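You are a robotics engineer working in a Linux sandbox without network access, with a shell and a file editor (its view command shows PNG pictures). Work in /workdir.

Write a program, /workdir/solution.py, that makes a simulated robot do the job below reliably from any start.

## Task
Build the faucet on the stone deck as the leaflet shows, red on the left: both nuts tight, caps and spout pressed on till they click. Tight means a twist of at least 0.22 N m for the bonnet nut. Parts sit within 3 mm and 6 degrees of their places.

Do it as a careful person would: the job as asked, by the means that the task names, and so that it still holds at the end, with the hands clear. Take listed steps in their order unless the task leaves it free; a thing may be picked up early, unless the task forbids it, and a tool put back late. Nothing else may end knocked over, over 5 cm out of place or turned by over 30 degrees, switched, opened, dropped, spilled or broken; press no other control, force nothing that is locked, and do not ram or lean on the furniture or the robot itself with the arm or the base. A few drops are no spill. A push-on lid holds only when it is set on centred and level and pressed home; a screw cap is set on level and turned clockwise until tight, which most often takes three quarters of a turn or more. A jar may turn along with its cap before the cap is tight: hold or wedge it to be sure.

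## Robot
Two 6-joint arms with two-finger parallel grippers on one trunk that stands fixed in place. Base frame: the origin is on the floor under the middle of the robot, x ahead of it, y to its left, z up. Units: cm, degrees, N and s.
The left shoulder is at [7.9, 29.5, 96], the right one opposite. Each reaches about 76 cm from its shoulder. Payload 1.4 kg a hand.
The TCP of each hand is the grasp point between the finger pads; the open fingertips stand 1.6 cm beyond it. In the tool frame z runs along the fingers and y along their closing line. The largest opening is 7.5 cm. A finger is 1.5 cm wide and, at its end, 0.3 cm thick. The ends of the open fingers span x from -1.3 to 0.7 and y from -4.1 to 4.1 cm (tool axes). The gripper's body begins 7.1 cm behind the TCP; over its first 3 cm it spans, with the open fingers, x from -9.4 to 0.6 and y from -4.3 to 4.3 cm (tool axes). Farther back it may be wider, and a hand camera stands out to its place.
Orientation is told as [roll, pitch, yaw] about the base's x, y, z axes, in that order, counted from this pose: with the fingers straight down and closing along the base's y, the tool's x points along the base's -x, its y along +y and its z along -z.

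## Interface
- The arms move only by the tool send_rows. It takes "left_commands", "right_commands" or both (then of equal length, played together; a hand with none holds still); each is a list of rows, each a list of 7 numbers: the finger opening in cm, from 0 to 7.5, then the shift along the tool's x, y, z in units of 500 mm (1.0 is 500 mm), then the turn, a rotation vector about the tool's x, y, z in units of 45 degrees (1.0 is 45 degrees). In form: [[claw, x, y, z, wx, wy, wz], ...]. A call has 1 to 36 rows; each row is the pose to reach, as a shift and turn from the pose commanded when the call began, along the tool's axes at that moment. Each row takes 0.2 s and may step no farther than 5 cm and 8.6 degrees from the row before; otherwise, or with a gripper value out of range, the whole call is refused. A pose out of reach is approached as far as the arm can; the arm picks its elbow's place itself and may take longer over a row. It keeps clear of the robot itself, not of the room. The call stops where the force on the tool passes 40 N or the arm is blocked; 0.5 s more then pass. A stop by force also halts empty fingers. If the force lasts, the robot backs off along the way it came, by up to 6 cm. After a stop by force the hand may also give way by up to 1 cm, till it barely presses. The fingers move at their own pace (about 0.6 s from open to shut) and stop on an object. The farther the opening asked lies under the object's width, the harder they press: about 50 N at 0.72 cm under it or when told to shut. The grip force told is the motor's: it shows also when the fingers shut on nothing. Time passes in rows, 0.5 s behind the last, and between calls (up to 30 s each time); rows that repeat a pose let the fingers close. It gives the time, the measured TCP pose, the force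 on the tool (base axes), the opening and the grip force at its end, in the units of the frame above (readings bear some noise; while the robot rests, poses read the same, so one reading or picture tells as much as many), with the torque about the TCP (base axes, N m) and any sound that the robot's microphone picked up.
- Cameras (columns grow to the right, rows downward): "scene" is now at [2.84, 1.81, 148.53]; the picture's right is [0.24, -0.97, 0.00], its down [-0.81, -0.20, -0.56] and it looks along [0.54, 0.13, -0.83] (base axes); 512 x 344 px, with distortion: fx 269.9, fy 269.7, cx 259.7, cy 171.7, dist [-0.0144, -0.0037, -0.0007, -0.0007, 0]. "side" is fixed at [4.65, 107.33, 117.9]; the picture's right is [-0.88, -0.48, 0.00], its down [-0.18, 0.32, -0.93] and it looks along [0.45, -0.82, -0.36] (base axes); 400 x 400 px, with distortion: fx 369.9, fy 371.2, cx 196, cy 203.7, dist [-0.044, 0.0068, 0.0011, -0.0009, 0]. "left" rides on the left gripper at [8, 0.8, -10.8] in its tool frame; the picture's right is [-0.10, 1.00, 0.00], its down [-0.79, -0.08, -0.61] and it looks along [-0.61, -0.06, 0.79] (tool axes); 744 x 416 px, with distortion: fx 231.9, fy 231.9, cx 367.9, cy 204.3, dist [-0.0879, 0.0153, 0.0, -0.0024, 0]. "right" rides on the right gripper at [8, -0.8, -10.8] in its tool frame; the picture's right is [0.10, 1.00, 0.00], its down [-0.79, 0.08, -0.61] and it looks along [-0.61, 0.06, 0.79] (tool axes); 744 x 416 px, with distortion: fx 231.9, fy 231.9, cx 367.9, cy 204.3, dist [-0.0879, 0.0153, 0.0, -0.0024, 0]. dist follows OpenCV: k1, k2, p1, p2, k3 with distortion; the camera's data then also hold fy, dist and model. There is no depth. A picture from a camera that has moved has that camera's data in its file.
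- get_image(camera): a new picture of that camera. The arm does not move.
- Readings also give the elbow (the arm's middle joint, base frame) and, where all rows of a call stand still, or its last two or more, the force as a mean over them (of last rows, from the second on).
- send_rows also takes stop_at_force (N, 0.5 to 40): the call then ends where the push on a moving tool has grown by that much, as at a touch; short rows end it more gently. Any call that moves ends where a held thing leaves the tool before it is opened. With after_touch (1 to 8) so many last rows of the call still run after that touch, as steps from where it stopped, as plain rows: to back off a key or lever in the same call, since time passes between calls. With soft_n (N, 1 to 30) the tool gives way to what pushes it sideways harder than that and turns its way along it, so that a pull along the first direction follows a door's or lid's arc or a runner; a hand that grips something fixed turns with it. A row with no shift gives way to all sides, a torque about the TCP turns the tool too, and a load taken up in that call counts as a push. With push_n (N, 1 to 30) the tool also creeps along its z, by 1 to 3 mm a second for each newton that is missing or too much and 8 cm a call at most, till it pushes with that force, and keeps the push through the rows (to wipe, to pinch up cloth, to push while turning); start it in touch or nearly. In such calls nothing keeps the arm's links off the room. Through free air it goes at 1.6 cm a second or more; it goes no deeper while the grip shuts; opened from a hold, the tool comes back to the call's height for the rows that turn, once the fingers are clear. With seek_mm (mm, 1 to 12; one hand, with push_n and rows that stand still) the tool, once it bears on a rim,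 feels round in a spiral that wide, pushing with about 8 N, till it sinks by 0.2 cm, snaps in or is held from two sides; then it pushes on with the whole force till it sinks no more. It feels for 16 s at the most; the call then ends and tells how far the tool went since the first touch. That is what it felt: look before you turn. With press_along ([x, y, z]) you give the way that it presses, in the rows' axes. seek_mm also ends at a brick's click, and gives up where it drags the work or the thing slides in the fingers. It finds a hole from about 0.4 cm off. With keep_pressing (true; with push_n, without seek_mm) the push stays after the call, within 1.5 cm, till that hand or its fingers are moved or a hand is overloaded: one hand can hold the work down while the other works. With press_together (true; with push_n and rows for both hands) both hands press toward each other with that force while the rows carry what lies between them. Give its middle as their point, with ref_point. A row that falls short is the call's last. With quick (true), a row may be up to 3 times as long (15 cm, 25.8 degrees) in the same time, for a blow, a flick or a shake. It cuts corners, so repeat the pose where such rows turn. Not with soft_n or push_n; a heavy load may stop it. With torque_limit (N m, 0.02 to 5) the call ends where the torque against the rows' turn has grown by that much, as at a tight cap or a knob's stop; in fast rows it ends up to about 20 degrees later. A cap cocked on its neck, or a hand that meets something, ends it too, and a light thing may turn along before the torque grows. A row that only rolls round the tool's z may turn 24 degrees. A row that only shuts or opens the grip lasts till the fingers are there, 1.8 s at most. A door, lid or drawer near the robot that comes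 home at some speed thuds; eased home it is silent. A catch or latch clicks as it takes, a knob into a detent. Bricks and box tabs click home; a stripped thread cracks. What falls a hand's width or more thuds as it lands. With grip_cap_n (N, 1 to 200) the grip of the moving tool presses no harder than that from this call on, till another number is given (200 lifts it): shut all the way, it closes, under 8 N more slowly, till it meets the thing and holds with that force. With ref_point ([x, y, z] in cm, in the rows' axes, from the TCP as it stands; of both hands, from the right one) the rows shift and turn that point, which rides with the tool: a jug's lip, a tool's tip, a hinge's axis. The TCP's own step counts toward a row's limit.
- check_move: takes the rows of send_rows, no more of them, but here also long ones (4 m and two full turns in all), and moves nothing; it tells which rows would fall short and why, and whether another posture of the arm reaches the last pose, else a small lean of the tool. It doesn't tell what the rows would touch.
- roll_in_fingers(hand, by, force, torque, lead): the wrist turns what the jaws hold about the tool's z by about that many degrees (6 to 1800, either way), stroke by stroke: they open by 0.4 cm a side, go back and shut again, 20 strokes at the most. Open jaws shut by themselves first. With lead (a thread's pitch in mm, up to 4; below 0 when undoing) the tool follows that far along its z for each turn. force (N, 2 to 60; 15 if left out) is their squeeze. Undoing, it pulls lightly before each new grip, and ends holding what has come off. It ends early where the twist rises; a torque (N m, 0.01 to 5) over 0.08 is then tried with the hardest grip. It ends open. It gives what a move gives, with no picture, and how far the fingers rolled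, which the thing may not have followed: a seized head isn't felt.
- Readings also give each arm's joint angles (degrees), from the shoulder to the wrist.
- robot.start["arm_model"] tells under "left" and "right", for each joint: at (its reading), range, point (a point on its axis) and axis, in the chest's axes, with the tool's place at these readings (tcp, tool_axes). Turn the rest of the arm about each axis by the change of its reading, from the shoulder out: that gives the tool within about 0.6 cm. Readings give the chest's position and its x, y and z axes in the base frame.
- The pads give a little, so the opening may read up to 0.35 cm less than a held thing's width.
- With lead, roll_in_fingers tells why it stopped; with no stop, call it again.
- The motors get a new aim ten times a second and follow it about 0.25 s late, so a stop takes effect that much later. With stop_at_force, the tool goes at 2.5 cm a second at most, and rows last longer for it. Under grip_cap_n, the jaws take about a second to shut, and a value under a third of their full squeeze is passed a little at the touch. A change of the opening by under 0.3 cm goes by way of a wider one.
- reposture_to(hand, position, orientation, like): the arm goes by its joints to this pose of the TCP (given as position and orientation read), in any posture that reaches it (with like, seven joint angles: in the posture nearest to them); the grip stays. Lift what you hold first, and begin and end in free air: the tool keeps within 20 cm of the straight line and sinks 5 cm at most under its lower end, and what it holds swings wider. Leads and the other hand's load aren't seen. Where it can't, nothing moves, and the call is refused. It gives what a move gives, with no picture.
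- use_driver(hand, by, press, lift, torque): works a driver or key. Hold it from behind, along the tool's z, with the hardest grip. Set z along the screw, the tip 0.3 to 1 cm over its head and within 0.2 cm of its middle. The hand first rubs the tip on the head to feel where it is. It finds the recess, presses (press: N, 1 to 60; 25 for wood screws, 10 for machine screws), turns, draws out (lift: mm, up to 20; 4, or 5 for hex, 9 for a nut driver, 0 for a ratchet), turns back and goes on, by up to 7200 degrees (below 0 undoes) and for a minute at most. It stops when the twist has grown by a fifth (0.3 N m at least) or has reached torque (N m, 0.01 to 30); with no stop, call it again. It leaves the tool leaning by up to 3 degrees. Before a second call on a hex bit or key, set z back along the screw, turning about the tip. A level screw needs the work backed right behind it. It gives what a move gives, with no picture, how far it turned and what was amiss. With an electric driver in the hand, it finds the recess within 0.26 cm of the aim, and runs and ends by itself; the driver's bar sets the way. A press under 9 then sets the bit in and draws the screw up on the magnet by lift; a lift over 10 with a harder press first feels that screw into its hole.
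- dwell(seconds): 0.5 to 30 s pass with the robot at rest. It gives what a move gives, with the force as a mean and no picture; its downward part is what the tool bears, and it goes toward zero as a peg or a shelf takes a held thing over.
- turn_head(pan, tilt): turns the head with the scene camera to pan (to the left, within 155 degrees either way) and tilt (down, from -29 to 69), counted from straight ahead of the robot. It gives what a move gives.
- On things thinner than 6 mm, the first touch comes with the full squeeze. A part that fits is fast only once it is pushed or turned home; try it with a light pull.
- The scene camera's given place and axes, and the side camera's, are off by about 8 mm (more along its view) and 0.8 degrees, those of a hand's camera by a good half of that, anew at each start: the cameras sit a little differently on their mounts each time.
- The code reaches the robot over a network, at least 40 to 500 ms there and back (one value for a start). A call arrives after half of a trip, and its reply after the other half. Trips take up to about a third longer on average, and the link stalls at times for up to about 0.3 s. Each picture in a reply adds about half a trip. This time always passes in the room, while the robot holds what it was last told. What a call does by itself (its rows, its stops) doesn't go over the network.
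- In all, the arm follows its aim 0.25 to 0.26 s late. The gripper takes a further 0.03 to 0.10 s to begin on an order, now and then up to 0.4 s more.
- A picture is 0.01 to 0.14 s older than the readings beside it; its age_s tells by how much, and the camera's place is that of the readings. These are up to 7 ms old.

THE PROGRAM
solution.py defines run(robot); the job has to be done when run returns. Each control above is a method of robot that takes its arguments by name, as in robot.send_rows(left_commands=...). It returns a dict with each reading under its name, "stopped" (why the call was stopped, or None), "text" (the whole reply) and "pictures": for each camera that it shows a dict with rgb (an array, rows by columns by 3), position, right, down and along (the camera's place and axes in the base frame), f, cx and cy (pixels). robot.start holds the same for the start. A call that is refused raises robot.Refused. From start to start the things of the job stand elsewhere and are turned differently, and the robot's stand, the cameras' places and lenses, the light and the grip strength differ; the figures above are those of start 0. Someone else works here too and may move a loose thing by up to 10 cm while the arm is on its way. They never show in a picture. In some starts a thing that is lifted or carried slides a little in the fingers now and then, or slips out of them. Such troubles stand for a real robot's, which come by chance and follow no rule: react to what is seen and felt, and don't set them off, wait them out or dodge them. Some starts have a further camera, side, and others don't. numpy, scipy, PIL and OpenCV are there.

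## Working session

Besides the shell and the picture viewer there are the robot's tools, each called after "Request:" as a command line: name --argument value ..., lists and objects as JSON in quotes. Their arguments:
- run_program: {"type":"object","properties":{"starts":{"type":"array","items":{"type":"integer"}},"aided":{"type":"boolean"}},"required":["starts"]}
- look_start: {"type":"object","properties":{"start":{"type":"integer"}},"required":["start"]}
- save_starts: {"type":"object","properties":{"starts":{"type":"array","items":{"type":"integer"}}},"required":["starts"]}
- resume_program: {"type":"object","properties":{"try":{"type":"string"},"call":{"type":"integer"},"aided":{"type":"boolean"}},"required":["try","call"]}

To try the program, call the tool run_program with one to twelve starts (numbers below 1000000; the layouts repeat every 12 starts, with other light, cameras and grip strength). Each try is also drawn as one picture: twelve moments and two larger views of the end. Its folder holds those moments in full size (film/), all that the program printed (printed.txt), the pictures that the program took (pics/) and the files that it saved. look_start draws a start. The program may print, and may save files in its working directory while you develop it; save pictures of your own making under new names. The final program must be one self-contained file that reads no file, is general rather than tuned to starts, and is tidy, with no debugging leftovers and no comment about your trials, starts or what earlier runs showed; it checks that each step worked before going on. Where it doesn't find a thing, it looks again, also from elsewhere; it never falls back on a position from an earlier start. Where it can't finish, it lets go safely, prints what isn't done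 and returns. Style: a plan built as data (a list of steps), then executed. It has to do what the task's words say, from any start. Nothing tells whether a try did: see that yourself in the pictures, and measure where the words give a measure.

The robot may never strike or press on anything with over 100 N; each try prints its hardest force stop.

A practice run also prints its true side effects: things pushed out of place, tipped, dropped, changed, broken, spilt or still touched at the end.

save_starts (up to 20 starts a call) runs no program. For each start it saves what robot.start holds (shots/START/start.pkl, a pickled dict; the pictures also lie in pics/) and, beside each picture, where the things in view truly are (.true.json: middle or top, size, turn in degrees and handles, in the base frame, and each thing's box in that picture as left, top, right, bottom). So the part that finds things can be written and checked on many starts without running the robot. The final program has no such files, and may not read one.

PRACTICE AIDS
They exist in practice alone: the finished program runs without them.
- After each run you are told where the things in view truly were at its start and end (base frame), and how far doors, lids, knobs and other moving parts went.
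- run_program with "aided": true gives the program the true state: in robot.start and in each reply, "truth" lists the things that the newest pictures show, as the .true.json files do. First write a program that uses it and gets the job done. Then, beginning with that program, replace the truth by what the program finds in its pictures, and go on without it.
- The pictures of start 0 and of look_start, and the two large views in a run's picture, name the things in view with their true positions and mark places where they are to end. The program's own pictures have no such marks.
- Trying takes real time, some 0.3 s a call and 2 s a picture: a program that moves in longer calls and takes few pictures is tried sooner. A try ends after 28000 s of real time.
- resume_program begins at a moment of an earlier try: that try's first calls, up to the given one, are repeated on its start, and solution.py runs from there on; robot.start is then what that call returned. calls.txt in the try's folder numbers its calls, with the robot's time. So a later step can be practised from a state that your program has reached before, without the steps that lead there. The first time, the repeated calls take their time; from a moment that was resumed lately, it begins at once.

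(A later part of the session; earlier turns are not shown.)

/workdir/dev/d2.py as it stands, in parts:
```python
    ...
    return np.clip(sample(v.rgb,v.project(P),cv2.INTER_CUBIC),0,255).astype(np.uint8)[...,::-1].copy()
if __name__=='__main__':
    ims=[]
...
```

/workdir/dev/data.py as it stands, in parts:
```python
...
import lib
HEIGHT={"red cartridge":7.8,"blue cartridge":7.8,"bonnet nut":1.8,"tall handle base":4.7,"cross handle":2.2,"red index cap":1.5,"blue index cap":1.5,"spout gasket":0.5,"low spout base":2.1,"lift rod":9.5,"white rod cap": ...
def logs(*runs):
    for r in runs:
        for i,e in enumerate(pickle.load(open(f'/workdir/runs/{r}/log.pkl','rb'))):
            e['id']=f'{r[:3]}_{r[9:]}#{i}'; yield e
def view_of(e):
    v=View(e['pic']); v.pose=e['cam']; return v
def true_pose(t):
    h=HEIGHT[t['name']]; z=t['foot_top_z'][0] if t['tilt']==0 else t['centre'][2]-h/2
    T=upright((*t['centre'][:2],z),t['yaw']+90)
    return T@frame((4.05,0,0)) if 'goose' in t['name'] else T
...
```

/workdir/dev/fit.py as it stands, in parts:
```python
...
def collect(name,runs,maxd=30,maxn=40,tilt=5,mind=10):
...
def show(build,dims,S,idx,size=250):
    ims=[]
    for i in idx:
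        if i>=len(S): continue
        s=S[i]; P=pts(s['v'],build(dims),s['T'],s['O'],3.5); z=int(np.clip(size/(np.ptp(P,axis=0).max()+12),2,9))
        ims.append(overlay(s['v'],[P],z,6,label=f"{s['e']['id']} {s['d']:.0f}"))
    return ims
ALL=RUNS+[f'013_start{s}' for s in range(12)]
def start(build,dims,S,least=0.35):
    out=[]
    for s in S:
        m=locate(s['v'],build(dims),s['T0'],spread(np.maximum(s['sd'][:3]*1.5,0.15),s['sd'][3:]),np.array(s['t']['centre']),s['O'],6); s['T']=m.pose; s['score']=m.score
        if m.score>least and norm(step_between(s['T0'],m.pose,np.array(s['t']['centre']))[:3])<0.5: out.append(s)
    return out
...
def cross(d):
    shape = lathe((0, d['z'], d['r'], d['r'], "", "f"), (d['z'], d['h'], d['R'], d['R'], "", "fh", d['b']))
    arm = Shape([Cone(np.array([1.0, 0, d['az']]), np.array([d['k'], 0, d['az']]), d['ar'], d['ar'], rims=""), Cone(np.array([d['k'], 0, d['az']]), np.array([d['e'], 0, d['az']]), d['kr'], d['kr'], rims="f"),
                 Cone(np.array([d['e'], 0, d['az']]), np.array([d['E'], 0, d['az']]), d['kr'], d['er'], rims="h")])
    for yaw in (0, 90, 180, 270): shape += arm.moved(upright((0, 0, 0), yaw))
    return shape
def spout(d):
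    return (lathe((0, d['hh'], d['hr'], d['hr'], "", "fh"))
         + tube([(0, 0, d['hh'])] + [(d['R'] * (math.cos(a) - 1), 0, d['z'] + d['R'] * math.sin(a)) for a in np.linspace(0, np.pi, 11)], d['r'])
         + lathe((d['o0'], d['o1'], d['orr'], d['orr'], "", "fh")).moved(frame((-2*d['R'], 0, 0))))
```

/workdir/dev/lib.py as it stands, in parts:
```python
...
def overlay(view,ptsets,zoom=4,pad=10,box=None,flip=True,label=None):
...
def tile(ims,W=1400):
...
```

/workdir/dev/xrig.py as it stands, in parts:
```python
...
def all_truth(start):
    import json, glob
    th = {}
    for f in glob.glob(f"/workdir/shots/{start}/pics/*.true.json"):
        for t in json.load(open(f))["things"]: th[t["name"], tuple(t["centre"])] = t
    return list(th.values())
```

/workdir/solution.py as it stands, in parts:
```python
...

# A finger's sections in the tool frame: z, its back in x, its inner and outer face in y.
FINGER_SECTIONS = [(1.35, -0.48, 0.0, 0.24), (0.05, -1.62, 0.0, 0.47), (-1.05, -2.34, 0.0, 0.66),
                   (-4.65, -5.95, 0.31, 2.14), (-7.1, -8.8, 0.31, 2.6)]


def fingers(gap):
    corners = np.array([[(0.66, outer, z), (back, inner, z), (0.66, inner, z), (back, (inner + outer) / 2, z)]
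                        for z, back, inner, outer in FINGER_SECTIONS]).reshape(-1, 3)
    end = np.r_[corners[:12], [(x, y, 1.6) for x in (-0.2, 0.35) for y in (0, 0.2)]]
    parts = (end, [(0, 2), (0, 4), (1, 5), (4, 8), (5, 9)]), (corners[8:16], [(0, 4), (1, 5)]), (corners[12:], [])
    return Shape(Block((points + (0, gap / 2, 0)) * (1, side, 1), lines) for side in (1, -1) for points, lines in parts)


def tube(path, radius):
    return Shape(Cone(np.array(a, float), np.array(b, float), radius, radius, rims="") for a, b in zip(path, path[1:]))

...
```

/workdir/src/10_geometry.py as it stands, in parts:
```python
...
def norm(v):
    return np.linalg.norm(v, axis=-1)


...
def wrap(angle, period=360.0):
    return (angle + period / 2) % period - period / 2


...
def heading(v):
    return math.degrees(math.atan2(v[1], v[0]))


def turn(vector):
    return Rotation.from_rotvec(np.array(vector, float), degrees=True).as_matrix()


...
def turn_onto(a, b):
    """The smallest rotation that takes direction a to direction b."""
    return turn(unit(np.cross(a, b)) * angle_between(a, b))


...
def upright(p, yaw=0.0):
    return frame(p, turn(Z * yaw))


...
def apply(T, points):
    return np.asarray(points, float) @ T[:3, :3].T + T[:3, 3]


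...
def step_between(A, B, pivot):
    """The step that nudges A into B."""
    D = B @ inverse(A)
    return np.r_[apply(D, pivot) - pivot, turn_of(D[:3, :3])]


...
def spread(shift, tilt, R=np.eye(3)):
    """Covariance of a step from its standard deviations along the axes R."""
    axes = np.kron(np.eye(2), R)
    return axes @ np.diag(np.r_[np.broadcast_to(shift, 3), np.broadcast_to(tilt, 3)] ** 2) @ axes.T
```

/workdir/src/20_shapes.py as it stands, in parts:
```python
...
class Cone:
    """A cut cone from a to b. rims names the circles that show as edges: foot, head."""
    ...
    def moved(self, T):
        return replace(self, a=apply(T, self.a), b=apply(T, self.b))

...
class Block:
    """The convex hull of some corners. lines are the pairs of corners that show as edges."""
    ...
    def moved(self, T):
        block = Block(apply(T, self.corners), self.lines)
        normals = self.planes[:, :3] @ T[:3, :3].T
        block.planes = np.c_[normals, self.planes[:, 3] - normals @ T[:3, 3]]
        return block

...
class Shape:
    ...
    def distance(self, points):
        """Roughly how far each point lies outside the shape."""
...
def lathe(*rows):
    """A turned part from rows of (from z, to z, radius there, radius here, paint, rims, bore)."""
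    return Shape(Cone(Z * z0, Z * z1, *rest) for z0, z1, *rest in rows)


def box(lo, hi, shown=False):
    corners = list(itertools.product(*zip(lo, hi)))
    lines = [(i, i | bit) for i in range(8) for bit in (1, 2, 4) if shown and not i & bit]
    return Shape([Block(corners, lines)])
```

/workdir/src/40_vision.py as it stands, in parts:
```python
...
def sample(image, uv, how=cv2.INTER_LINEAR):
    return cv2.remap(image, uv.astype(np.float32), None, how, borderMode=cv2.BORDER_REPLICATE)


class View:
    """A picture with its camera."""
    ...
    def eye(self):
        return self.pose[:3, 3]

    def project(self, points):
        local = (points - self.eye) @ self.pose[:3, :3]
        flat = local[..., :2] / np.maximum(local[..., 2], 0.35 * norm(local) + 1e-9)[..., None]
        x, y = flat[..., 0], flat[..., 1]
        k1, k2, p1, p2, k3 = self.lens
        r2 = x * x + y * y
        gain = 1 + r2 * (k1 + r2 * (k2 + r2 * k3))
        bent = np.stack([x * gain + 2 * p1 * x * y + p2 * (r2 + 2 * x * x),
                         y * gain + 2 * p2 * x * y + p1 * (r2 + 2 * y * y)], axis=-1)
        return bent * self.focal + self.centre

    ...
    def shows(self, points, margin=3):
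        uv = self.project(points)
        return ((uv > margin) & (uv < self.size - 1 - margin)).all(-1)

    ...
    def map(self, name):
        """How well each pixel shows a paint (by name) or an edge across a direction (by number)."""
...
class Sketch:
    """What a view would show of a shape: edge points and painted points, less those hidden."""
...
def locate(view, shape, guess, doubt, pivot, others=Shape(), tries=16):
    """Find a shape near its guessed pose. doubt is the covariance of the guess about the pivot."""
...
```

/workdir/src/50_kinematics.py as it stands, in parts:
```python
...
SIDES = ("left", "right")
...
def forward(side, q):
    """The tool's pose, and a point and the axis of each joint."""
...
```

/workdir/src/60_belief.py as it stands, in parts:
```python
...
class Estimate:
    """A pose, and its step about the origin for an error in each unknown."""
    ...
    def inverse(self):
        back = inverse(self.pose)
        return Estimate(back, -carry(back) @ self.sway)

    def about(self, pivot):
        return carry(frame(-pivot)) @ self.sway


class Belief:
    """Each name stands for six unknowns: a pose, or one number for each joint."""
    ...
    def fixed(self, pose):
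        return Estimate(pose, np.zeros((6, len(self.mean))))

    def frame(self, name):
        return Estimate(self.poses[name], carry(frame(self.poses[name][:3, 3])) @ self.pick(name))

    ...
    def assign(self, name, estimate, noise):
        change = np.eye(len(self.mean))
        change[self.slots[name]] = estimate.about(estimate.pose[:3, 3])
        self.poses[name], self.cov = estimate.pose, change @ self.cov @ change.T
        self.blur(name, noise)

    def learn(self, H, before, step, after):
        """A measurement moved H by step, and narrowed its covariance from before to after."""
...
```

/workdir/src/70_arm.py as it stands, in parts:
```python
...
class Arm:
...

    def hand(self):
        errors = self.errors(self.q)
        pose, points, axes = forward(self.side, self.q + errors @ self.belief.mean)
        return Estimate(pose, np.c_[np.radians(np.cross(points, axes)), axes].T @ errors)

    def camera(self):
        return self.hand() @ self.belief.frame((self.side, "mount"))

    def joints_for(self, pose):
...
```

View /workdir/v/d2.png

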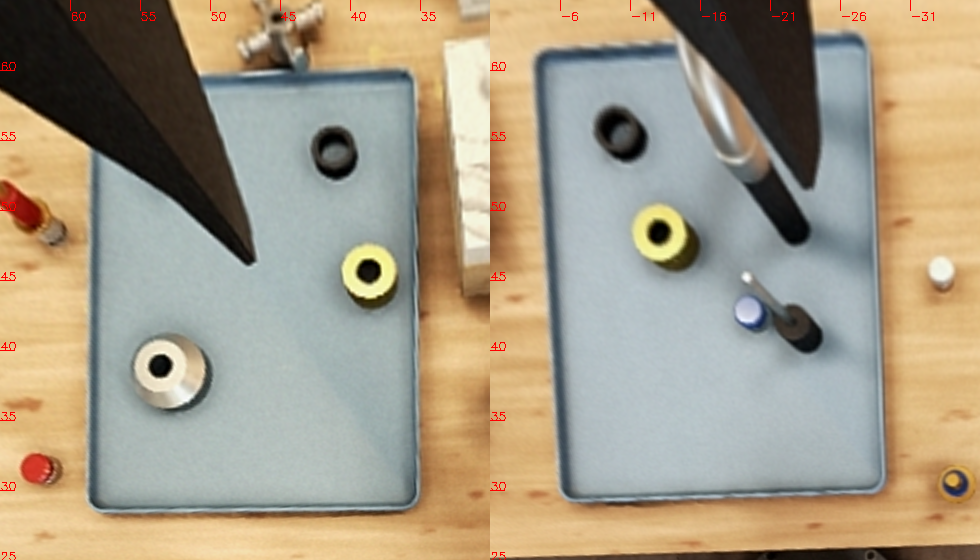

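```bash
cd /workdir/dev && cat > d3.py <<'EOF'
from fit import *
ims=[]
S=collect('goose',ALL,maxd=40,mind=12)
D=dict(hh=3.9,hr=1.41,R=4.17,z=8.77,r=1.06,o0=7.3,o1=8.9,orr=1.12)
SP=spout(D)+lathe((0,7.3,1.0,1.0,'dark','f')).moved(frame((-8.34,0,0)))
S=start(lambda d:SP,D,S,0.3)
print([(s['e']['id'],round(s['d']),round(s['score'],2)) for s in S])
ims+=show(lambda d:SP,D,S,(0,3,7),330)
L=list(logs('012_start18'))
print([(i,e['tag'],e['names'][-1:]) for i,e in enumerate(L)][:14])
t=[t for t in all_truth(6) if 'gasket' in t['name']][0]
for e in L[:8]:
    v=view_of(e); c=np.array(t['centre'])
    if v.shows(c,30) and len(ims)<6:
        u=v.project(c); r=232*4.5/norm(c-v.eye); ims.append(overlay(v,[pts(v,lathe((0,0.5,2.75,2.75,'dark','fh',.83)),true_pose(t),gap=6)],int(150/r),box=np.r_[u-r,u+r],label=e['tag']))
cv2.imwrite('/workdir/v/d3.png',tile(ims,1400))
EOF
python3 d3.py
```

```text
[('012_6#41', 19, np.float64(0.49)), ('013_5#9', 25, np.float64(0.49)), ('012_6#30', 19, np.float64(0.76)), ('012_6#31', 20, np.float64(0.76)), ('012_6#29', 20, np.float64(0.76)), ('012_6#28', 21, np.float64(0.79)), ('013_4#10', 27, np.float64(0.76)), ('013_11#9', 28, np.float64(0.49)), ('013_11#10', 30, np.float64(0.88)), ('013_5#10', 30, np.float64(0.83)), ('012_6#21', 26, np.float64(0.65)), ('012_6#20', 26, np.float64(0.65)), ('012_18#11', 32, np.float64(0.72)), ('012_18#12', 32, np.float64(0.81)), ('013_6#6', 39, np.float64(0.8)), ('012_18#9', 34, np.float64(0.86))]
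[(0, 'hover', ['blue cartridge']), (1, 'near', ['blue cartridge']), (2, 'at', ['blue cartridge']), (3, 'held', ['blue cartridge']), (4, 'over', ['blue cartridge']), (5, 'over2', ['blue cartridge']), (6, 'mouth', ['blue cartridge']), (7, 'in', ['faucet deck']), (8, 'done', []), (9, 'hover', ['tall handle base 2']), (10, 'near', ['tall handle base 2']), (11, 'at', ['tall handle base 2']), (12, 'held', ['tall handle base 2']), (13, 'over', ['tall handle base 2'])]
```

View /workdir/v/d3.png

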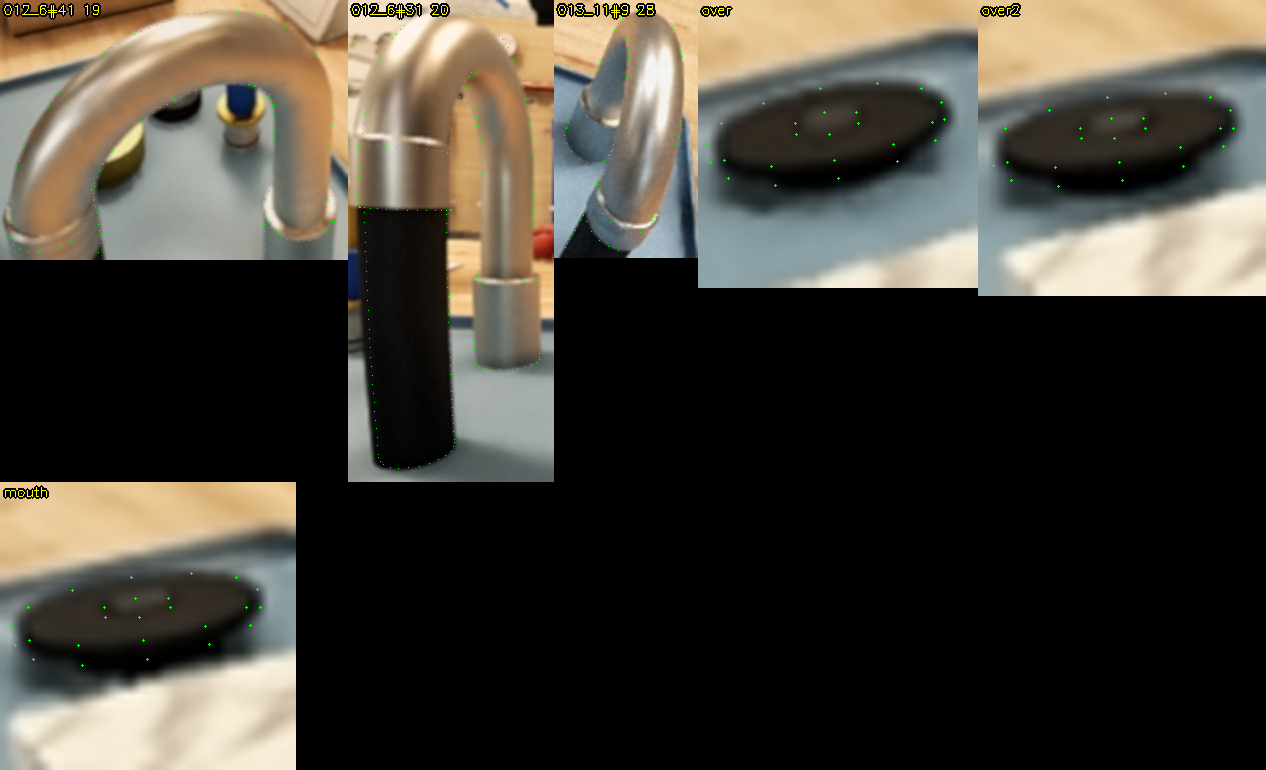

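```bash
cd /workdir && cp -r src src_ctx3
cat > src/30_things.py <<'EOF'


# ----------------------------------------------------------------------------------------------
# The things of the job. Each stands on its own origin with its axis along z.
# The deck's x runs to its back, its y to its left as seen from the front.
# ----------------------------------------------------------------------------------------------

BENCH_Z = 74.0
SLAB_TOP = 6.6
POSTS = {"hot": (-1.0, 10.2), "cold": (-1.0, -10.2), "shank": (-1.0, 0.0), "guide": (3.8, 0.0)}
TRAY_HALF, TRAY_FLOOR, TRAY_RIM = np.array([15.9, 11.75]), 0.4, 1.0


def on_post(post, height):
    return frame((*POSTS[post], SLAB_TOP + height))


def tube(path, radius):
    return Shape(Cone(np.array(a, float), np.array(b, float), radius, radius, rims="") for a, b in zip(path, path[1:]))


def deck():
    valve = lathe((0, 2.1, 1.4, 1.4, "brass", "fh", 1.0))
    return (box((-6.45, -15.95, SLAB_TOP - 1.9), (6.45, 15.95, SLAB_TOP - 0.05), shown=True)
            + box((-6, 11.5, 0), (6, 15.5, 4.6)) + box((-6, -15.5, 0), (6, -11.5, 4.6))
            + valve.moved(on_post("hot", 0)) + valve.moved(on_post("cold", 0))
            + lathe((0, 5.55, 0.8, 0.8, "brass", "f"), (5.55, 5.8, 0.8, 0.55, "", "h")).moved(on_post("shank", 0))
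            + lathe((0, 3.1, 0.83, 0.83, "", "fh")).moved(on_post("guide", 0)))


def tray():
    """Only its rim: the floor counts as a part of the bench."""
    rims = []
    for yaw, (ahead, aside) in zip((0, 90, 180, 270), [TRAY_HALF, TRAY_HALF[::-1]] * 2):
        corners = list(itertools.product((ahead - 0.35, ahead), (0.5 - aside, aside - 0.5), (0, TRAY_RIM)))
        rims.append(Block(apply(upright((0, 0, 0), yaw), corners), [(4, 6), (5, 7)]))
    return Shape(rims)


def cartridge(colour):
    return lathe((0, 0.45, 0.98, 0.98, "", "f"), (0.45, 2.14, 0.98, 0.98, "", "f"), (2.14, 2.38, 1.31, 1.31, "", "fh"),
                 (2.38, 4.8, 0.8, 0.8, colour, "fh"), (4.8, 7.72, 0.43, 0.43, "brass", "h"))


def index_cap(colour):
    return lathe((0, 0.85, 1.095, 1.095, "", "f"), (0.85, 1.2, 1.095, 1.095, "", "f"), (1.2, 1.46, 1.095, 0.89, colour, "h"))


def cross_handle():
    arm = lathe((1.0, 2.9, 0.49, 0.49, "", ""), (2.9, 3.23, 0.68, 0.68, "", "f"), (3.23, 3.36, 0.68, 0.57, "", "h"))
    return sum((arm.moved(upright((0, 0, 1.35), yaw) @ frame(R=turn(Y * 90))) for yaw in (0, 90, 180, 270)),
               lathe((0, 2.17, 1.16, 1.16, "", "fh", 0.44)))


SPOUT_ARC = 4.17
AT_OUTLET = frame((-2 * SPOUT_ARC, 0, 0))


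def spout():
    arc = [(SPOUT_ARC * (math.cos(a) - 1), 0, 8.77 + SPOUT_ARC * math.sin(a)) for a in np.linspace(0, np.pi, 11)]
    return (lathe((0, 3.9, 1.41, 1.41, "", "fh")) + tube([(0, 0, 3.9)] + arc, 1.06)
            + lathe((7.3, 8.9, 1.12, 1.12, "", "fh")).moved(AT_OUTLET))


@dataclass(frozen=True, eq=False)
class Kind:
    name: str
    shape: Shape
    height: float
    radius: float
    plain: float  # how well its shape matches a clear picture of it
    holds: tuple = ()  # for each: how high over its foot the fingertips go, and its width there
    period: float = 0.0  # the turn that leaves it looking the same, or 0 if it is round
    stand: Shape = Shape()  # what it rests on or in till it is first taken
    raised: float = 0.0  # how high that stand holds it


DECK = Kind("deck", deck(), 12.4, 6.5, 0.75, period=360)
TRAY = Kind("tray", tray(), TRAY_RIM, 11.0, 0.75, period=180)
RING = Kind("empty holder", lathe((0, 1.3, 1.5, 1.5, "dark", "fh"), (1.3, 1.31, 1.05, 1.05, "", "h")), 1.3, 1.5, 0.75)
CARTRIDGE = {colour: Kind(colour + " cartridge", cartridge(colour), 7.72, 1.3, 0.75, ((2.8, 1.6),))
             for colour in ("red", "blue")}
NUT = Kind("bonnet nut", lathe((0, 1.78, 1.845, 1.845, "brass", "fh", 0.89)), 1.78, 1.85, 0.8, ((0.45, 3.65),))
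TALL_BASE = Kind("tall base", lathe((0, 1.15, 2.72, 2.37, "", "f"), (1.15, 3.28, 2.37, 2.37, "", "h"),
                                    (3.28, 4.68, 2.37, 1.36, "", "h", 0.89)), 4.68, 2.72, 0.8, ((1.35, 4.74),))
HANDLE = Kind("cross handle", cross_handle(), 2.17, 2.4, 0.55, ((0.45, 6.72),), period=90)
INDEX_CAP = {colour: Kind(colour + " index cap", index_cap(colour), 1.46, 1.1, 0.7, ((0.35, 2.19),))
             for colour in ("red", "blue")}
GASKET = Kind("gasket", lathe((0, 0.5, 2.75, 2.75, "dark", "fh", 0.835)), 0.5, 2.75, 0.8, ((-0.45, 5.45),),
              stand=lathe((-0.9, 0, 2.0, 2.0, "", "")), raised=0.9)
LOW_BASE = Kind("low base", lathe((0, 1.2, 2.69, 2.69, "", "fh"), (1.2, 2.1, 2.69, 1.79, "", "h", 0.83)),
                2.1, 2.69, 0.8, ((0.3, 5.3),))
ROD = Kind("lift rod", lathe((0, 9.4, 0.3, 0.3, "", "h")), 9.4, 1.16, 0.8, ((6.5, 0.6), (4.5, 0.6)),
           stand=lathe((0, 2.5, 1.16, 1.16, "dark", "fh")))
ROD_CAP = Kind("white rod cap", lathe((0, 1.04, 0.78, 0.78, "", "f"), (1.04, 1.98, 0.87, 0.87, "white", "f"),
                                      (1.98, 2.2, 0.87, 0.55, "white", "h")), 2.2, 0.87, 0.5, ((0.6, 1.7),))
SPOUT = Kind("spout", spout(), 14.0, 1.41, 0.8, ((4.2, 2.12),), period=360,
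             stand=lathe((0, 7.3, 1.0, 1.0, "dark", "f")).moved(AT_OUTLET))
PARTS = (*CARTRIDGE.values(), NUT, NUT, TALL_BASE, TALL_BASE, HANDLE, HANDLE, *INDEX_CAP.values(),
         GASKET, LOW_BASE, ROD, ROD_CAP, SPOUT)
EOF
python3 - <<'EOF'
import re
p='/workdir/src/50_kinematics.py'; s=open(p).read()
s+='''

# A finger's sections in the tool frame: z, its back in x, its inner and outer face in y.
FINGER_SECTIONS = [(1.35, -0.48, 0.0, 0.24), (0.05, -1.62, 0.0, 0.47), (-1.05, -2.34, 0.0, 0.66),
                   (-4.65, -5.95, 0.31, 2.14), (-7.1, -8.8, 0.31, 2.6)]
PALM = box((-9.4, -4.3, -10.1), (0.6, 4.3, -7.1))


def fingers(gap):
    corners = np.array([[(0.66, outer, z), (back, inner, z), (0.66, inner, z), (back, (inner + outer) / 2, z)]
                        for z, back, inner, outer in FINGER_SECTIONS]).reshape(-1, 3)
    end = np.r_[corners[:12], [(x, y, 1.6) for x in (-0.2, 0.35) for y in (0, 0.2)]]
    parts = (end, [(0, 2), (0, 4), (1, 5), (4, 8), (5, 9)]), (corners[8:16], [(0, 4), (1, 5)]), (corners[12:], [])
    return Shape(Block((points + (0, gap / 2, 0)) * (1, side, 1), lines) for side in (1, -1) for points, lines in parts)
'''
open(p,'w').write(s)
p='/workdir/src/70_arm.py'; s=open(p).read()
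s=s.replace('''    def hand(self):
        errors = self.errors(self.q)
        pose, points, axes = forward(self.side, self.q + errors @ self.belief.mean)
        return Estimate(pose, np.c_[np.radians(np.cross(points, axes)), axes].T @ errors)

    def camera(self):
        return self.hand() @ self.belief.frame((self.side, "mount"))
''','''    def hand(self, q=None):
        q = self.q if q is None else q
        errors = self.errors(q)
        pose, points, axes = forward(self.side, q + errors @ self.belief.mean)
        return Estimate(pose, np.c_[np.radians(np.cross(points, axes)), axes].T @ errors)
''')
open(p,'w').write(s)
EOF
cat > src/80_scene.py <<'EOF'


# ----------------------------------------------------------------------------------------------
# The scene: where the things are, and how pictures tell it.
# ----------------------------------------------------------------------------------------------

@dataclass(eq=False)
class Thing:
    """Its pose in the belief is given from its holder: an arm, the deck, or (None) the floor."""
    kind: Kind
    holder: object = None
    on_stand: bool = True
    fitted: bool = False

    @property
    def shape(self):
        return self.kind.shape + self.kind.stand if self.on_stand else self.kind.shape


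@dataclass(eq=False)
class Shot:
    """A view with the arm that took it (None for the head), as that arm then stood."""
    view: View
    arm: Arm = None
    q: np.ndarray = None
    gap: float = 0.0


def grid(lo, hi, gap):
    return np.stack(np.meshgrid(*(np.arange(a, b, gap) for a, b in zip(lo, hi))), axis=-1).reshape(-1, 2)


WORK_AREA = (20, -60), (86, 84)


class Scene:
    def __init__(self):
        self.deck, self.trays, self.rings = Thing(DECK), [Thing(TRAY), Thing(TRAY)], [Thing(RING), Thing(RING)]
        self.parts = [Thing(kind) for kind in PARTS]
        self.things = [self.deck, *self.trays, *self.rings, *self.parts]
        self.belief = Belief([(side, name) for side in SIDES for name in Arm.UNKNOWNS] + ["head", *self.things])
        self.empty_stands = Shape()

    def known(self, things=None):
        return [thing for thing in (self.things if things is None else things) if thing in self.belief.poses]

    def base(self, holder):
        if holder is None:
            return self.belief.fixed(np.eye(4))
        return holder.hand() if isinstance(holder, Arm) else self.estimate(holder)

    def estimate(self, thing):
        return self.base(thing.holder) @ self.belief.frame(thing)

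    def pose(self, thing):
        return self.estimate(thing).pose

    def foot(self, thing):
        return self.pose(thing)[:3, 3]

    def hand_over(self, thing, holder, noise):
        """From now on the thing moves with this holder."""
        self.belief.assign(thing, self.base(holder).inverse() @ self.estimate(thing), noise)
        thing.holder = holder

    def floor(self, points, inset=0.0):
        """The height of the bench or tray under each point."""
        heights = np.full(np.shape(points)[:-1], BENCH_Z)
        for tray in self.known(self.trays):
            within = (abs(apply(inverse(self.pose(tray)), points)[..., :2]) < TRAY_HALF - inset).all(-1)
            heights = np.where(within, BENCH_Z + TRAY_FLOOR, heights)
        return heights

    def solids(self, without=(), keep=lambda thing, foot: True):
        poses = {thing: self.pose(thing) for thing in self.known() if thing not in without}
        return sum((thing.shape.moved(pose) for thing, pose in poses.items() if keep(thing, pose[:3, 3])), self.empty_stands)

    def camera(self, shot):
        """The shot's camera as now believed. The view is put there."""
        mount = self.belief.frame((shot.arm.side, "mount") if shot.arm else "head")
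        camera = shot.arm.hand(shot.q) @ mount if shot.arm else mount
        shot.view.pose = camera.pose
        return camera

    def blind(self, shot):
        return (fingers(shot.gap) + PALM).moved(shot.arm.hand(shot.q).pose) if shot.arm else Shape()

    def screens(self, shot, point, without):
        """What may hide a thing at this point from the shot."""
        ray = point - shot.view.eye

        def in_the_way(thing, foot):
            along = np.clip((foot - shot.view.eye) @ ray / (ray @ ray), 0, 1)
            return thing is self.deck or thing.kind is not TRAY and (
                without is self.deck or norm(foot - shot.view.eye - along * ray) < 6 + thing.kind.height)

        return self.blind(shot) + self.solids([without], in_the_way)

    def calibrate(self, shot):
        """The fingers' outline tells how the camera sits on the hand."""
        mount, view = self.belief.frame((shot.arm.side, "mount")), shot.view
        view.pose = mount.pose
        H = -mount.about(view.eye)
        before = H @ self.belief.cov @ H.T + spread(0.02, 0.05)
        match = locate(view, fingers(shot.gap), np.eye(4), before, view.eye, tries=8)
        if match.score > 0.5:
            self.belief.learn(H, before, step_between(np.eye(4), match.pose, view.eye), match.spread)

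    def match(self, shot, thing, estimate, extra=0.0, tries=8):
        """Look for the thing near this estimate. Gives the match and what it would teach the belief."""
        camera, kind = self.camera(shot), thing.kind
        pivot = apply(estimate.pose, Z * kind.height / 2)
        H = estimate.about(pivot) - camera.about(pivot)
        ray = pivot - shot.view.eye
        shift, tilt = ((0.001, 0.001, 0.002), 0.1) if kind is DECK else ((0.002, 0.002, 0.012), 1.0)
        before = H @ self.belief.cov @ H.T + spread(np.array(shift) * norm(ray), tilt, turn_onto(Z, ray)) + extra
        match = locate(shot.view, thing.shape, estimate.pose, before, pivot, self.screens(shot, pivot, thing), tries)
        return match, (H, before, step_between(estimate.pose, match.pose, pivot), match.spread)

    def observe(self, shot, thing, least=0.6, tries=8):
        """Mend the belief from a shot. Tells whether the thing was there, or None if it is out of sight."""
        match, lesson = self.match(shot, thing, self.estimate(thing), tries=tries)
        if match.share < 0.25:
            return None
        seen = match.score > least * thing.kind.plain
        if seen:
            self.belief.learn(*lesson)
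        return seen

    def suggestions(self, shot, thing, area, count):
        """The poses on the bench where the shot looks most like the thing."""
        kind, large = thing.kind, thing.kind in (DECK, TRAY)
        self.camera(shot)
        view = shot.view.halved() if large else shot.view
        spots = grid(*area, 0.7 if large else 0.3)
        spots = np.c_[spots, np.full(len(spots), BENCH_Z)]
        spots[:, 2] = BENCH_Z if large else self.floor(spots) + kind.raised
        middle = Z * kind.height / 2
        spots = spots[view.shows(spots + middle)]
        uv, tile = view.project(spots + middle), 20 if large else 32
        _, cells = np.unique(uv // tile @ (1, 1000), return_inverse=True)
        yaws = np.arange(0, kind.period or 1, 10 if large else 15 if kind.period == 90 else 30)
        scores = np.zeros((len(spots), len(yaws)))
        for inside in (np.flatnonzero(cells == cell) for cell in range(cells.max(initial=-1) + 1)):
            anchor = spots[inside].mean(0)
            slides = uv[inside] - view.project(anchor + middle)
            reach = np.ceil(abs(slides).max(0)).astype(int) + 1
            for i, yaw in enumerate(yaws):
                sketch = Sketch(view, thing.shape.moved(upright(anchor, yaw)))
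                if len(sketch.points) >= 8 and sketch.share > 0.5:
                    scores[inside, i] = sample(sketch.scores(view, np.eye(4), reach), (slides + reach)[None])[0]
        best, poses = scores.max(1, initial=0), []
        while len(poses) < count and best.max(initial=0) > 0.1:
            i = best.argmax()
            best[norm(spots - spots[i]) < max(kind.radius, 1.5)] = 0
            if large or self.is_free(thing, spots[i]):
                poses.append(upright(spots[i], yaws[scores[i].argmax()]))
        return poses

    def is_free(self, thing, foot):
        """Whether nothing else is known to stand there."""
        if thing.kind is TRAY:
            return all(norm(self.foot(tray) - foot) > 20 for tray in self.known(self.trays))
        others = self.solids(keep=lambda other, _: other.kind is not TRAY and other.holder is None)
        return others.distance(foot + np.outer([0.3, 2.0, 5.0], Z)).min() > 0.6 * thing.kind.radius

    def resting(self, thing, shift):
        """How unsure the pose of a thing is that was found on the bench."""
        if thing.kind in (DECK, TRAY):
            return spread((shift, shift, 0.05), (0.15, 0.15, 5))
        return spread((shift, shift, 0.12), (4, 4, 8) if thing.kind is HANDLE else (1, 1, 12))

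    def weigh(self, thing, pose, shots):
        """How well the nearest shots bear out that the thing stands about there, and where just."""
        middle = apply(pose, Z * thing.kind.height / 2)
        doubt, scores = self.resting(thing, 0.8), []
        for shot in sorted(shots, key=lambda shot: norm(self.camera(shot).pose[:3, 3] - middle)):
            if shot.view.shows(middle, 10) and len(scores) < 3:
                match, _ = self.match(shot, thing, self.belief.fixed(pose), doubt, 4)
                if match.share > 0.5:
                    scores.append(match.score / thing.kind.plain)
                    if scores[0] < 0.35:
                        break
                    if scores[-1] > 0.5:
                        pose, doubt = match.pose, match.spread + self.resting(thing, 0.2) * 0.3
        return np.sum(scores) / max(len(scores), min(len(shots), 1.3)), pose

    def find(self, things, shots, area=WORK_AREA):
        """Look for things whose places are unknown. Tells whether all were found."""
        for least, shot in itertools.product((0.8, 0.55), shots):
            offers = []
            for kind in dict.fromkeys(thing.kind for thing in things if thing not in self.belief.poses):
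                alike = [thing for thing in things if thing.kind is kind and thing not in self.belief.poses]
                offers += [(*self.weigh(alike[0], pose, shots), alike)
                           for pose in self.suggestions(shot, alike[0], area, len(alike) + 3)]
            for merit, pose, alike in sorted(offers, key=lambda offer: -offer[0]):
                if merit > least and alike and self.is_free(alike[0], pose[:3, 3]):
                    self.settle(alike.pop(0), pose, shots)
        return len(self.known(things)) == len(things)

    def settle(self, thing, pose, shots):
        foot = pose[:3, 3] * (1, 1, 0)
        height = BENCH_Z if thing.kind in (DECK, TRAY) else self.floor(foot) + thing.kind.raised * thing.on_stand
        thing.holder = None
        self.belief.assign(thing, self.belief.fixed(upright(foot + Z * height, heading(pose[:3, 0]))),
                           self.resting(thing, 2.0 if thing is self.deck else 0.6))
        for shot in shots:
            self.observe(shot, thing, 0.7)
EOF
python3 - <<'EOF'
p='/workdir/src/40_vision.py'; s=open(p).read()
s=s.replace('''    def project(self, points):''','''    def halved(self):
        small = object.__new__(View)
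        small.pose, small.lens, small.maps, small.rgb = self.pose, self.lens, {}, cv2.pyrDown(self.rgb)
        small.focal, small.centre, small.size = self.focal / 2, self.centre / 2, np.array(small.rgb.shape[1::-1])
        return small

    def project(self, points):''',1)
open(p,'w').write(s)
EOF
cat > dev/e1.py <<'EOF'
from data import *
import lib
class FakeRobot:
    def __init__(s,start): s.start=pickle.load(open(f'/workdir/shots/{start}/start.pkl','rb'))
NAMES={'faucet deck':'deck','tall handle base':'tall base','spout gasket':'gasket','low spout base':'low base','gooseneck spout':'spout'}
def truth_of(start):
    out=[]
    for t in all_truth(start):
        T=upright((*t['centre'][:2],t['centre'][2]-HEIGHT[t['name']]/2),t['yaw']+90)
        out.append((NAMES.get(t['name'],t['name']),T@frame((4.05,0,0)) if 'goose' in t['name'] else T))
    return out
def setup(n,which=(1,2,3,6,7,8)):
    L=list(logs(f'013_start{n}')); sc=Scene(); rb=FakeRobot(n); arms={s:Arm(rb,sc.belief,s) for s in SIDES}
    head=Shot(View(L[0]['pic'])); sc.belief.assign('head',sc.belief.fixed(head.view.pose),spread((0.7,0.7,1.2),0.7,head.view.pose[:3,:3]))
    shots=[Shot(View(L[i]['pic']),arms[L[i]['side']],L[i]['q'],L[i]['gap']) for i in which]
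    return sc,head,shots,arms
def report(sc,n):
    tr=truth_of(n); out=[]
    for th in sc.things:
        if th not in sc.belief.poses: out.append(f'MISSING {th.kind.name}'); continue
        c=[T for name,T in tr if name==th.kind.name]
        if c:
            P=sc.pose(th); T=min(c,key=lambda T:norm(T[:3,3]-P[:3,3])); e=norm(T[:3,3]-P[:3,3]); dy=wrap(heading(P[:3,0])-heading(T[:3,0]),th.kind.period) if th.kind.period else 0
            if e>0.35 or abs(dy)>4 or th is sc.deck: out.append(f'{th.kind.name} {e:.2f}/{dy:.1f}')
    return '; '.join(out)
def survey(n):
    sc,head,shots,arms=setup(n); t0=time.process_time()
    sc.find([sc.deck],[head],((35,-20),(80,50))); t1=time.process_time()
    for s in shots: sc.calibrate(s)
    seen=[sc.observe(s,sc.deck,0.7,40) for s in shots]; t2=time.process_time()
    sc.find(sc.trays,[head]+shots); t3=time.process_time()
    sc.find(sc.parts+sc.rings,[head]+shots); t4=time.process_time()
    print(n,f'cpu {t1-t0:.1f} {t2-t1:.1f} {t3-t2:.1f} {t4-t3:.1f}',''.join('-' if s is None else 'FT'[int(s)] for s in seen),report(sc,n),flush=True)
    return sc,head,shots
if __name__=='__main__':
    for n in map(int,sys.argv[1:]): survey(n)
EOF
cd dev && timeout 500 python3 e1.py 0
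```

```text
0 cpu 3.0 1.1 16.0 58.9 TTTTTF deck 1.58/1.0; red cartridge 1.20/0.0; blue cartridge 1.45/0.0; bonnet nut 1.63/0.0; bonnet nut 1.46/0.0; tall base 1.23/0.0; tall base 1.01/0.0; cross handle 31.35/-21.3; cross handle 2.60/25.5; red index cap 1.76/0.0; blue index cap 1.35/0.0; gasket 62.36/0.0; low base 1.71/0.0; lift rod 1.47/0.0; white rod cap 1.65/0.0; spout 1.76/1.5
```

```bash
cd /workdir/dev && python3 - <<'EOF'
s=open('e1.py').read()
a=s.index('def report'); b=s.index('def survey')
s=s[:a]+'''def gauge(sc,n):
    tr=truth_of(n); A=[];B=[]
    for th in sc.known():
        c=[T for name,T in tr if name==th.kind.name]
        if c:
            p=sc.foot(th); T=min(c,key=lambda T:norm(T[:3,3]-p))
            if norm(T[:3,3]-p)<3.5: A.append(p);B.append(T[:3,3])
    A=np.array(A);B=np.array(B); w=np.ones(len(A))
    for _ in range(6):
        a=np.average(A,0,w);b=np.average(B,0,w); u=(A-a)[:,0]+1j*(A-a)[:,1]; v=(B-b)[:,0]+1j*(B-b)[:,1]; G=frame(b*(1,1,0))@upright((0,0,0),np.degrees(np.angle((w*v*u.conj()).sum())))@frame(-a*(1,1,0))
        w=1/(1+(norm(apply(G,A)-B)/0.25)**2)
    return G
def report(sc,n):
    tr=truth_of(n); out=[]; G=gauge(sc,n); es=[]
    for th in sc.things:
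        if th not in sc.belief.poses: out.append(f'MISSING {th.kind.name}'); continue
        c=[T for name,T in tr if name==th.kind.name]
        if c:
            P=G@sc.pose(th); T=min(c,key=lambda T:norm(T[:3,3]-P[:3,3])); e=norm(T[:3,3]-P[:3,3]); dy=wrap(heading(P[:3,0])-heading(T[:3,0]),th.kind.period) if th.kind.period else 0; es.append(e)
            if e>0.5 or abs(dy)>4: out.append(f'{th.kind.name} {e:.2f}/{dy:.1f}')
    return f'med {np.median(es):.2f} '+'; '.join(out)
'''+s[b:]
open('e1.py','w').write(s)
EOF
python3 -m cProfile -s tottime e1.py 0 | head -32 | cut -c1-170
```

```text
0 cpu 5.2 1.3 26.3 118.7 TTTTTF med 0.14 cross handle 31.05/-22.5; cross handle 1.90/24.2; gasket 63.02/0.0
         96149222 function calls (94568107 primitive calls) in 152.048 seconds

   Ordered by: internal time

   ncalls  tottime  percall  cumtime  percall filename:lineno(function)
    32525   10.455    0.000   34.504    0.001 40_vision.py:131(scores)
   227629    9.684    0.000   14.391    0.000 40_vision.py:40(project)
  3370249    9.590    0.000    9.590    0.000 {method 'reduce' of 'numpy.ufunc' objects}
    89838    9.561    0.000   19.183    0.000 20_shapes.py:130(hides)
  1315318    5.727    0.000   10.636    0.000 _linalg.py:2623(norm)
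   433458    5.319    0.000    7.248    0.000 _index_tricks_impl.py:344(__getitem__)
   233888    4.557    0.000   14.492    0.000 numeric.py:1556(cross)
    74876    4.488    0.000   23.454    0.000 20_shapes.py:28(edges)
  1584436    3.845    0.000    6.059    0.000 numeric.py:1420(normalize_axis_tuple)
299504/149752    2.742    0.000    3.763    0.000 numeric.py:1219(roll)
   211476    2.655    0.000    6.805    0.000 _stride_tricks_impl.py:119(sliding_window_view)
   713740    2.550    0.000    9.144    0.000 numeric.py:1482(moveaxis)
   657419    2.440    0.000    7.748    0.000 10_geometry.py:24(unit)
   448295    2.135    0.000    2.261    0.000 10_geometry.py:68(apply)
       79    2.129    0.027   89.340    1.131 80_scene.py:130(suggestions)
   559109    2.115    0.000    2.778    0.000 _methods.py:98(_clip)
   318492    2.091    0.000    2.417    0.000 shape_base.py:380(stack)
    33181    1.909    0.000   70.056    0.002 40_vision.py:104(__init__)
   158327    1.773    0.000    2.657    0.000 function_base.py:26(linspace)
  8641551    1.697    0.000    1.698    0.000 {built-in method builtins.isinstance}
    75827    1.684    0.000    1.684    0.000 {remap}
   211476    1.659    0.000    2.244    0.000 _stride_tricks_impl.py:37(as_strided)
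   149752    1.635    0.000   18.365    0.000 20_shapes.py:21(facing)
  1315318    1.490    0.000   12.335    0.000 10_geometry.py:20(norm)
    16836    1.423    0.000    4.388    0.000 40_vision.py:162(edge_offsets)
    61183    1.411    0.000    7.152    0.000 20_shapes.py:85(edges)
```

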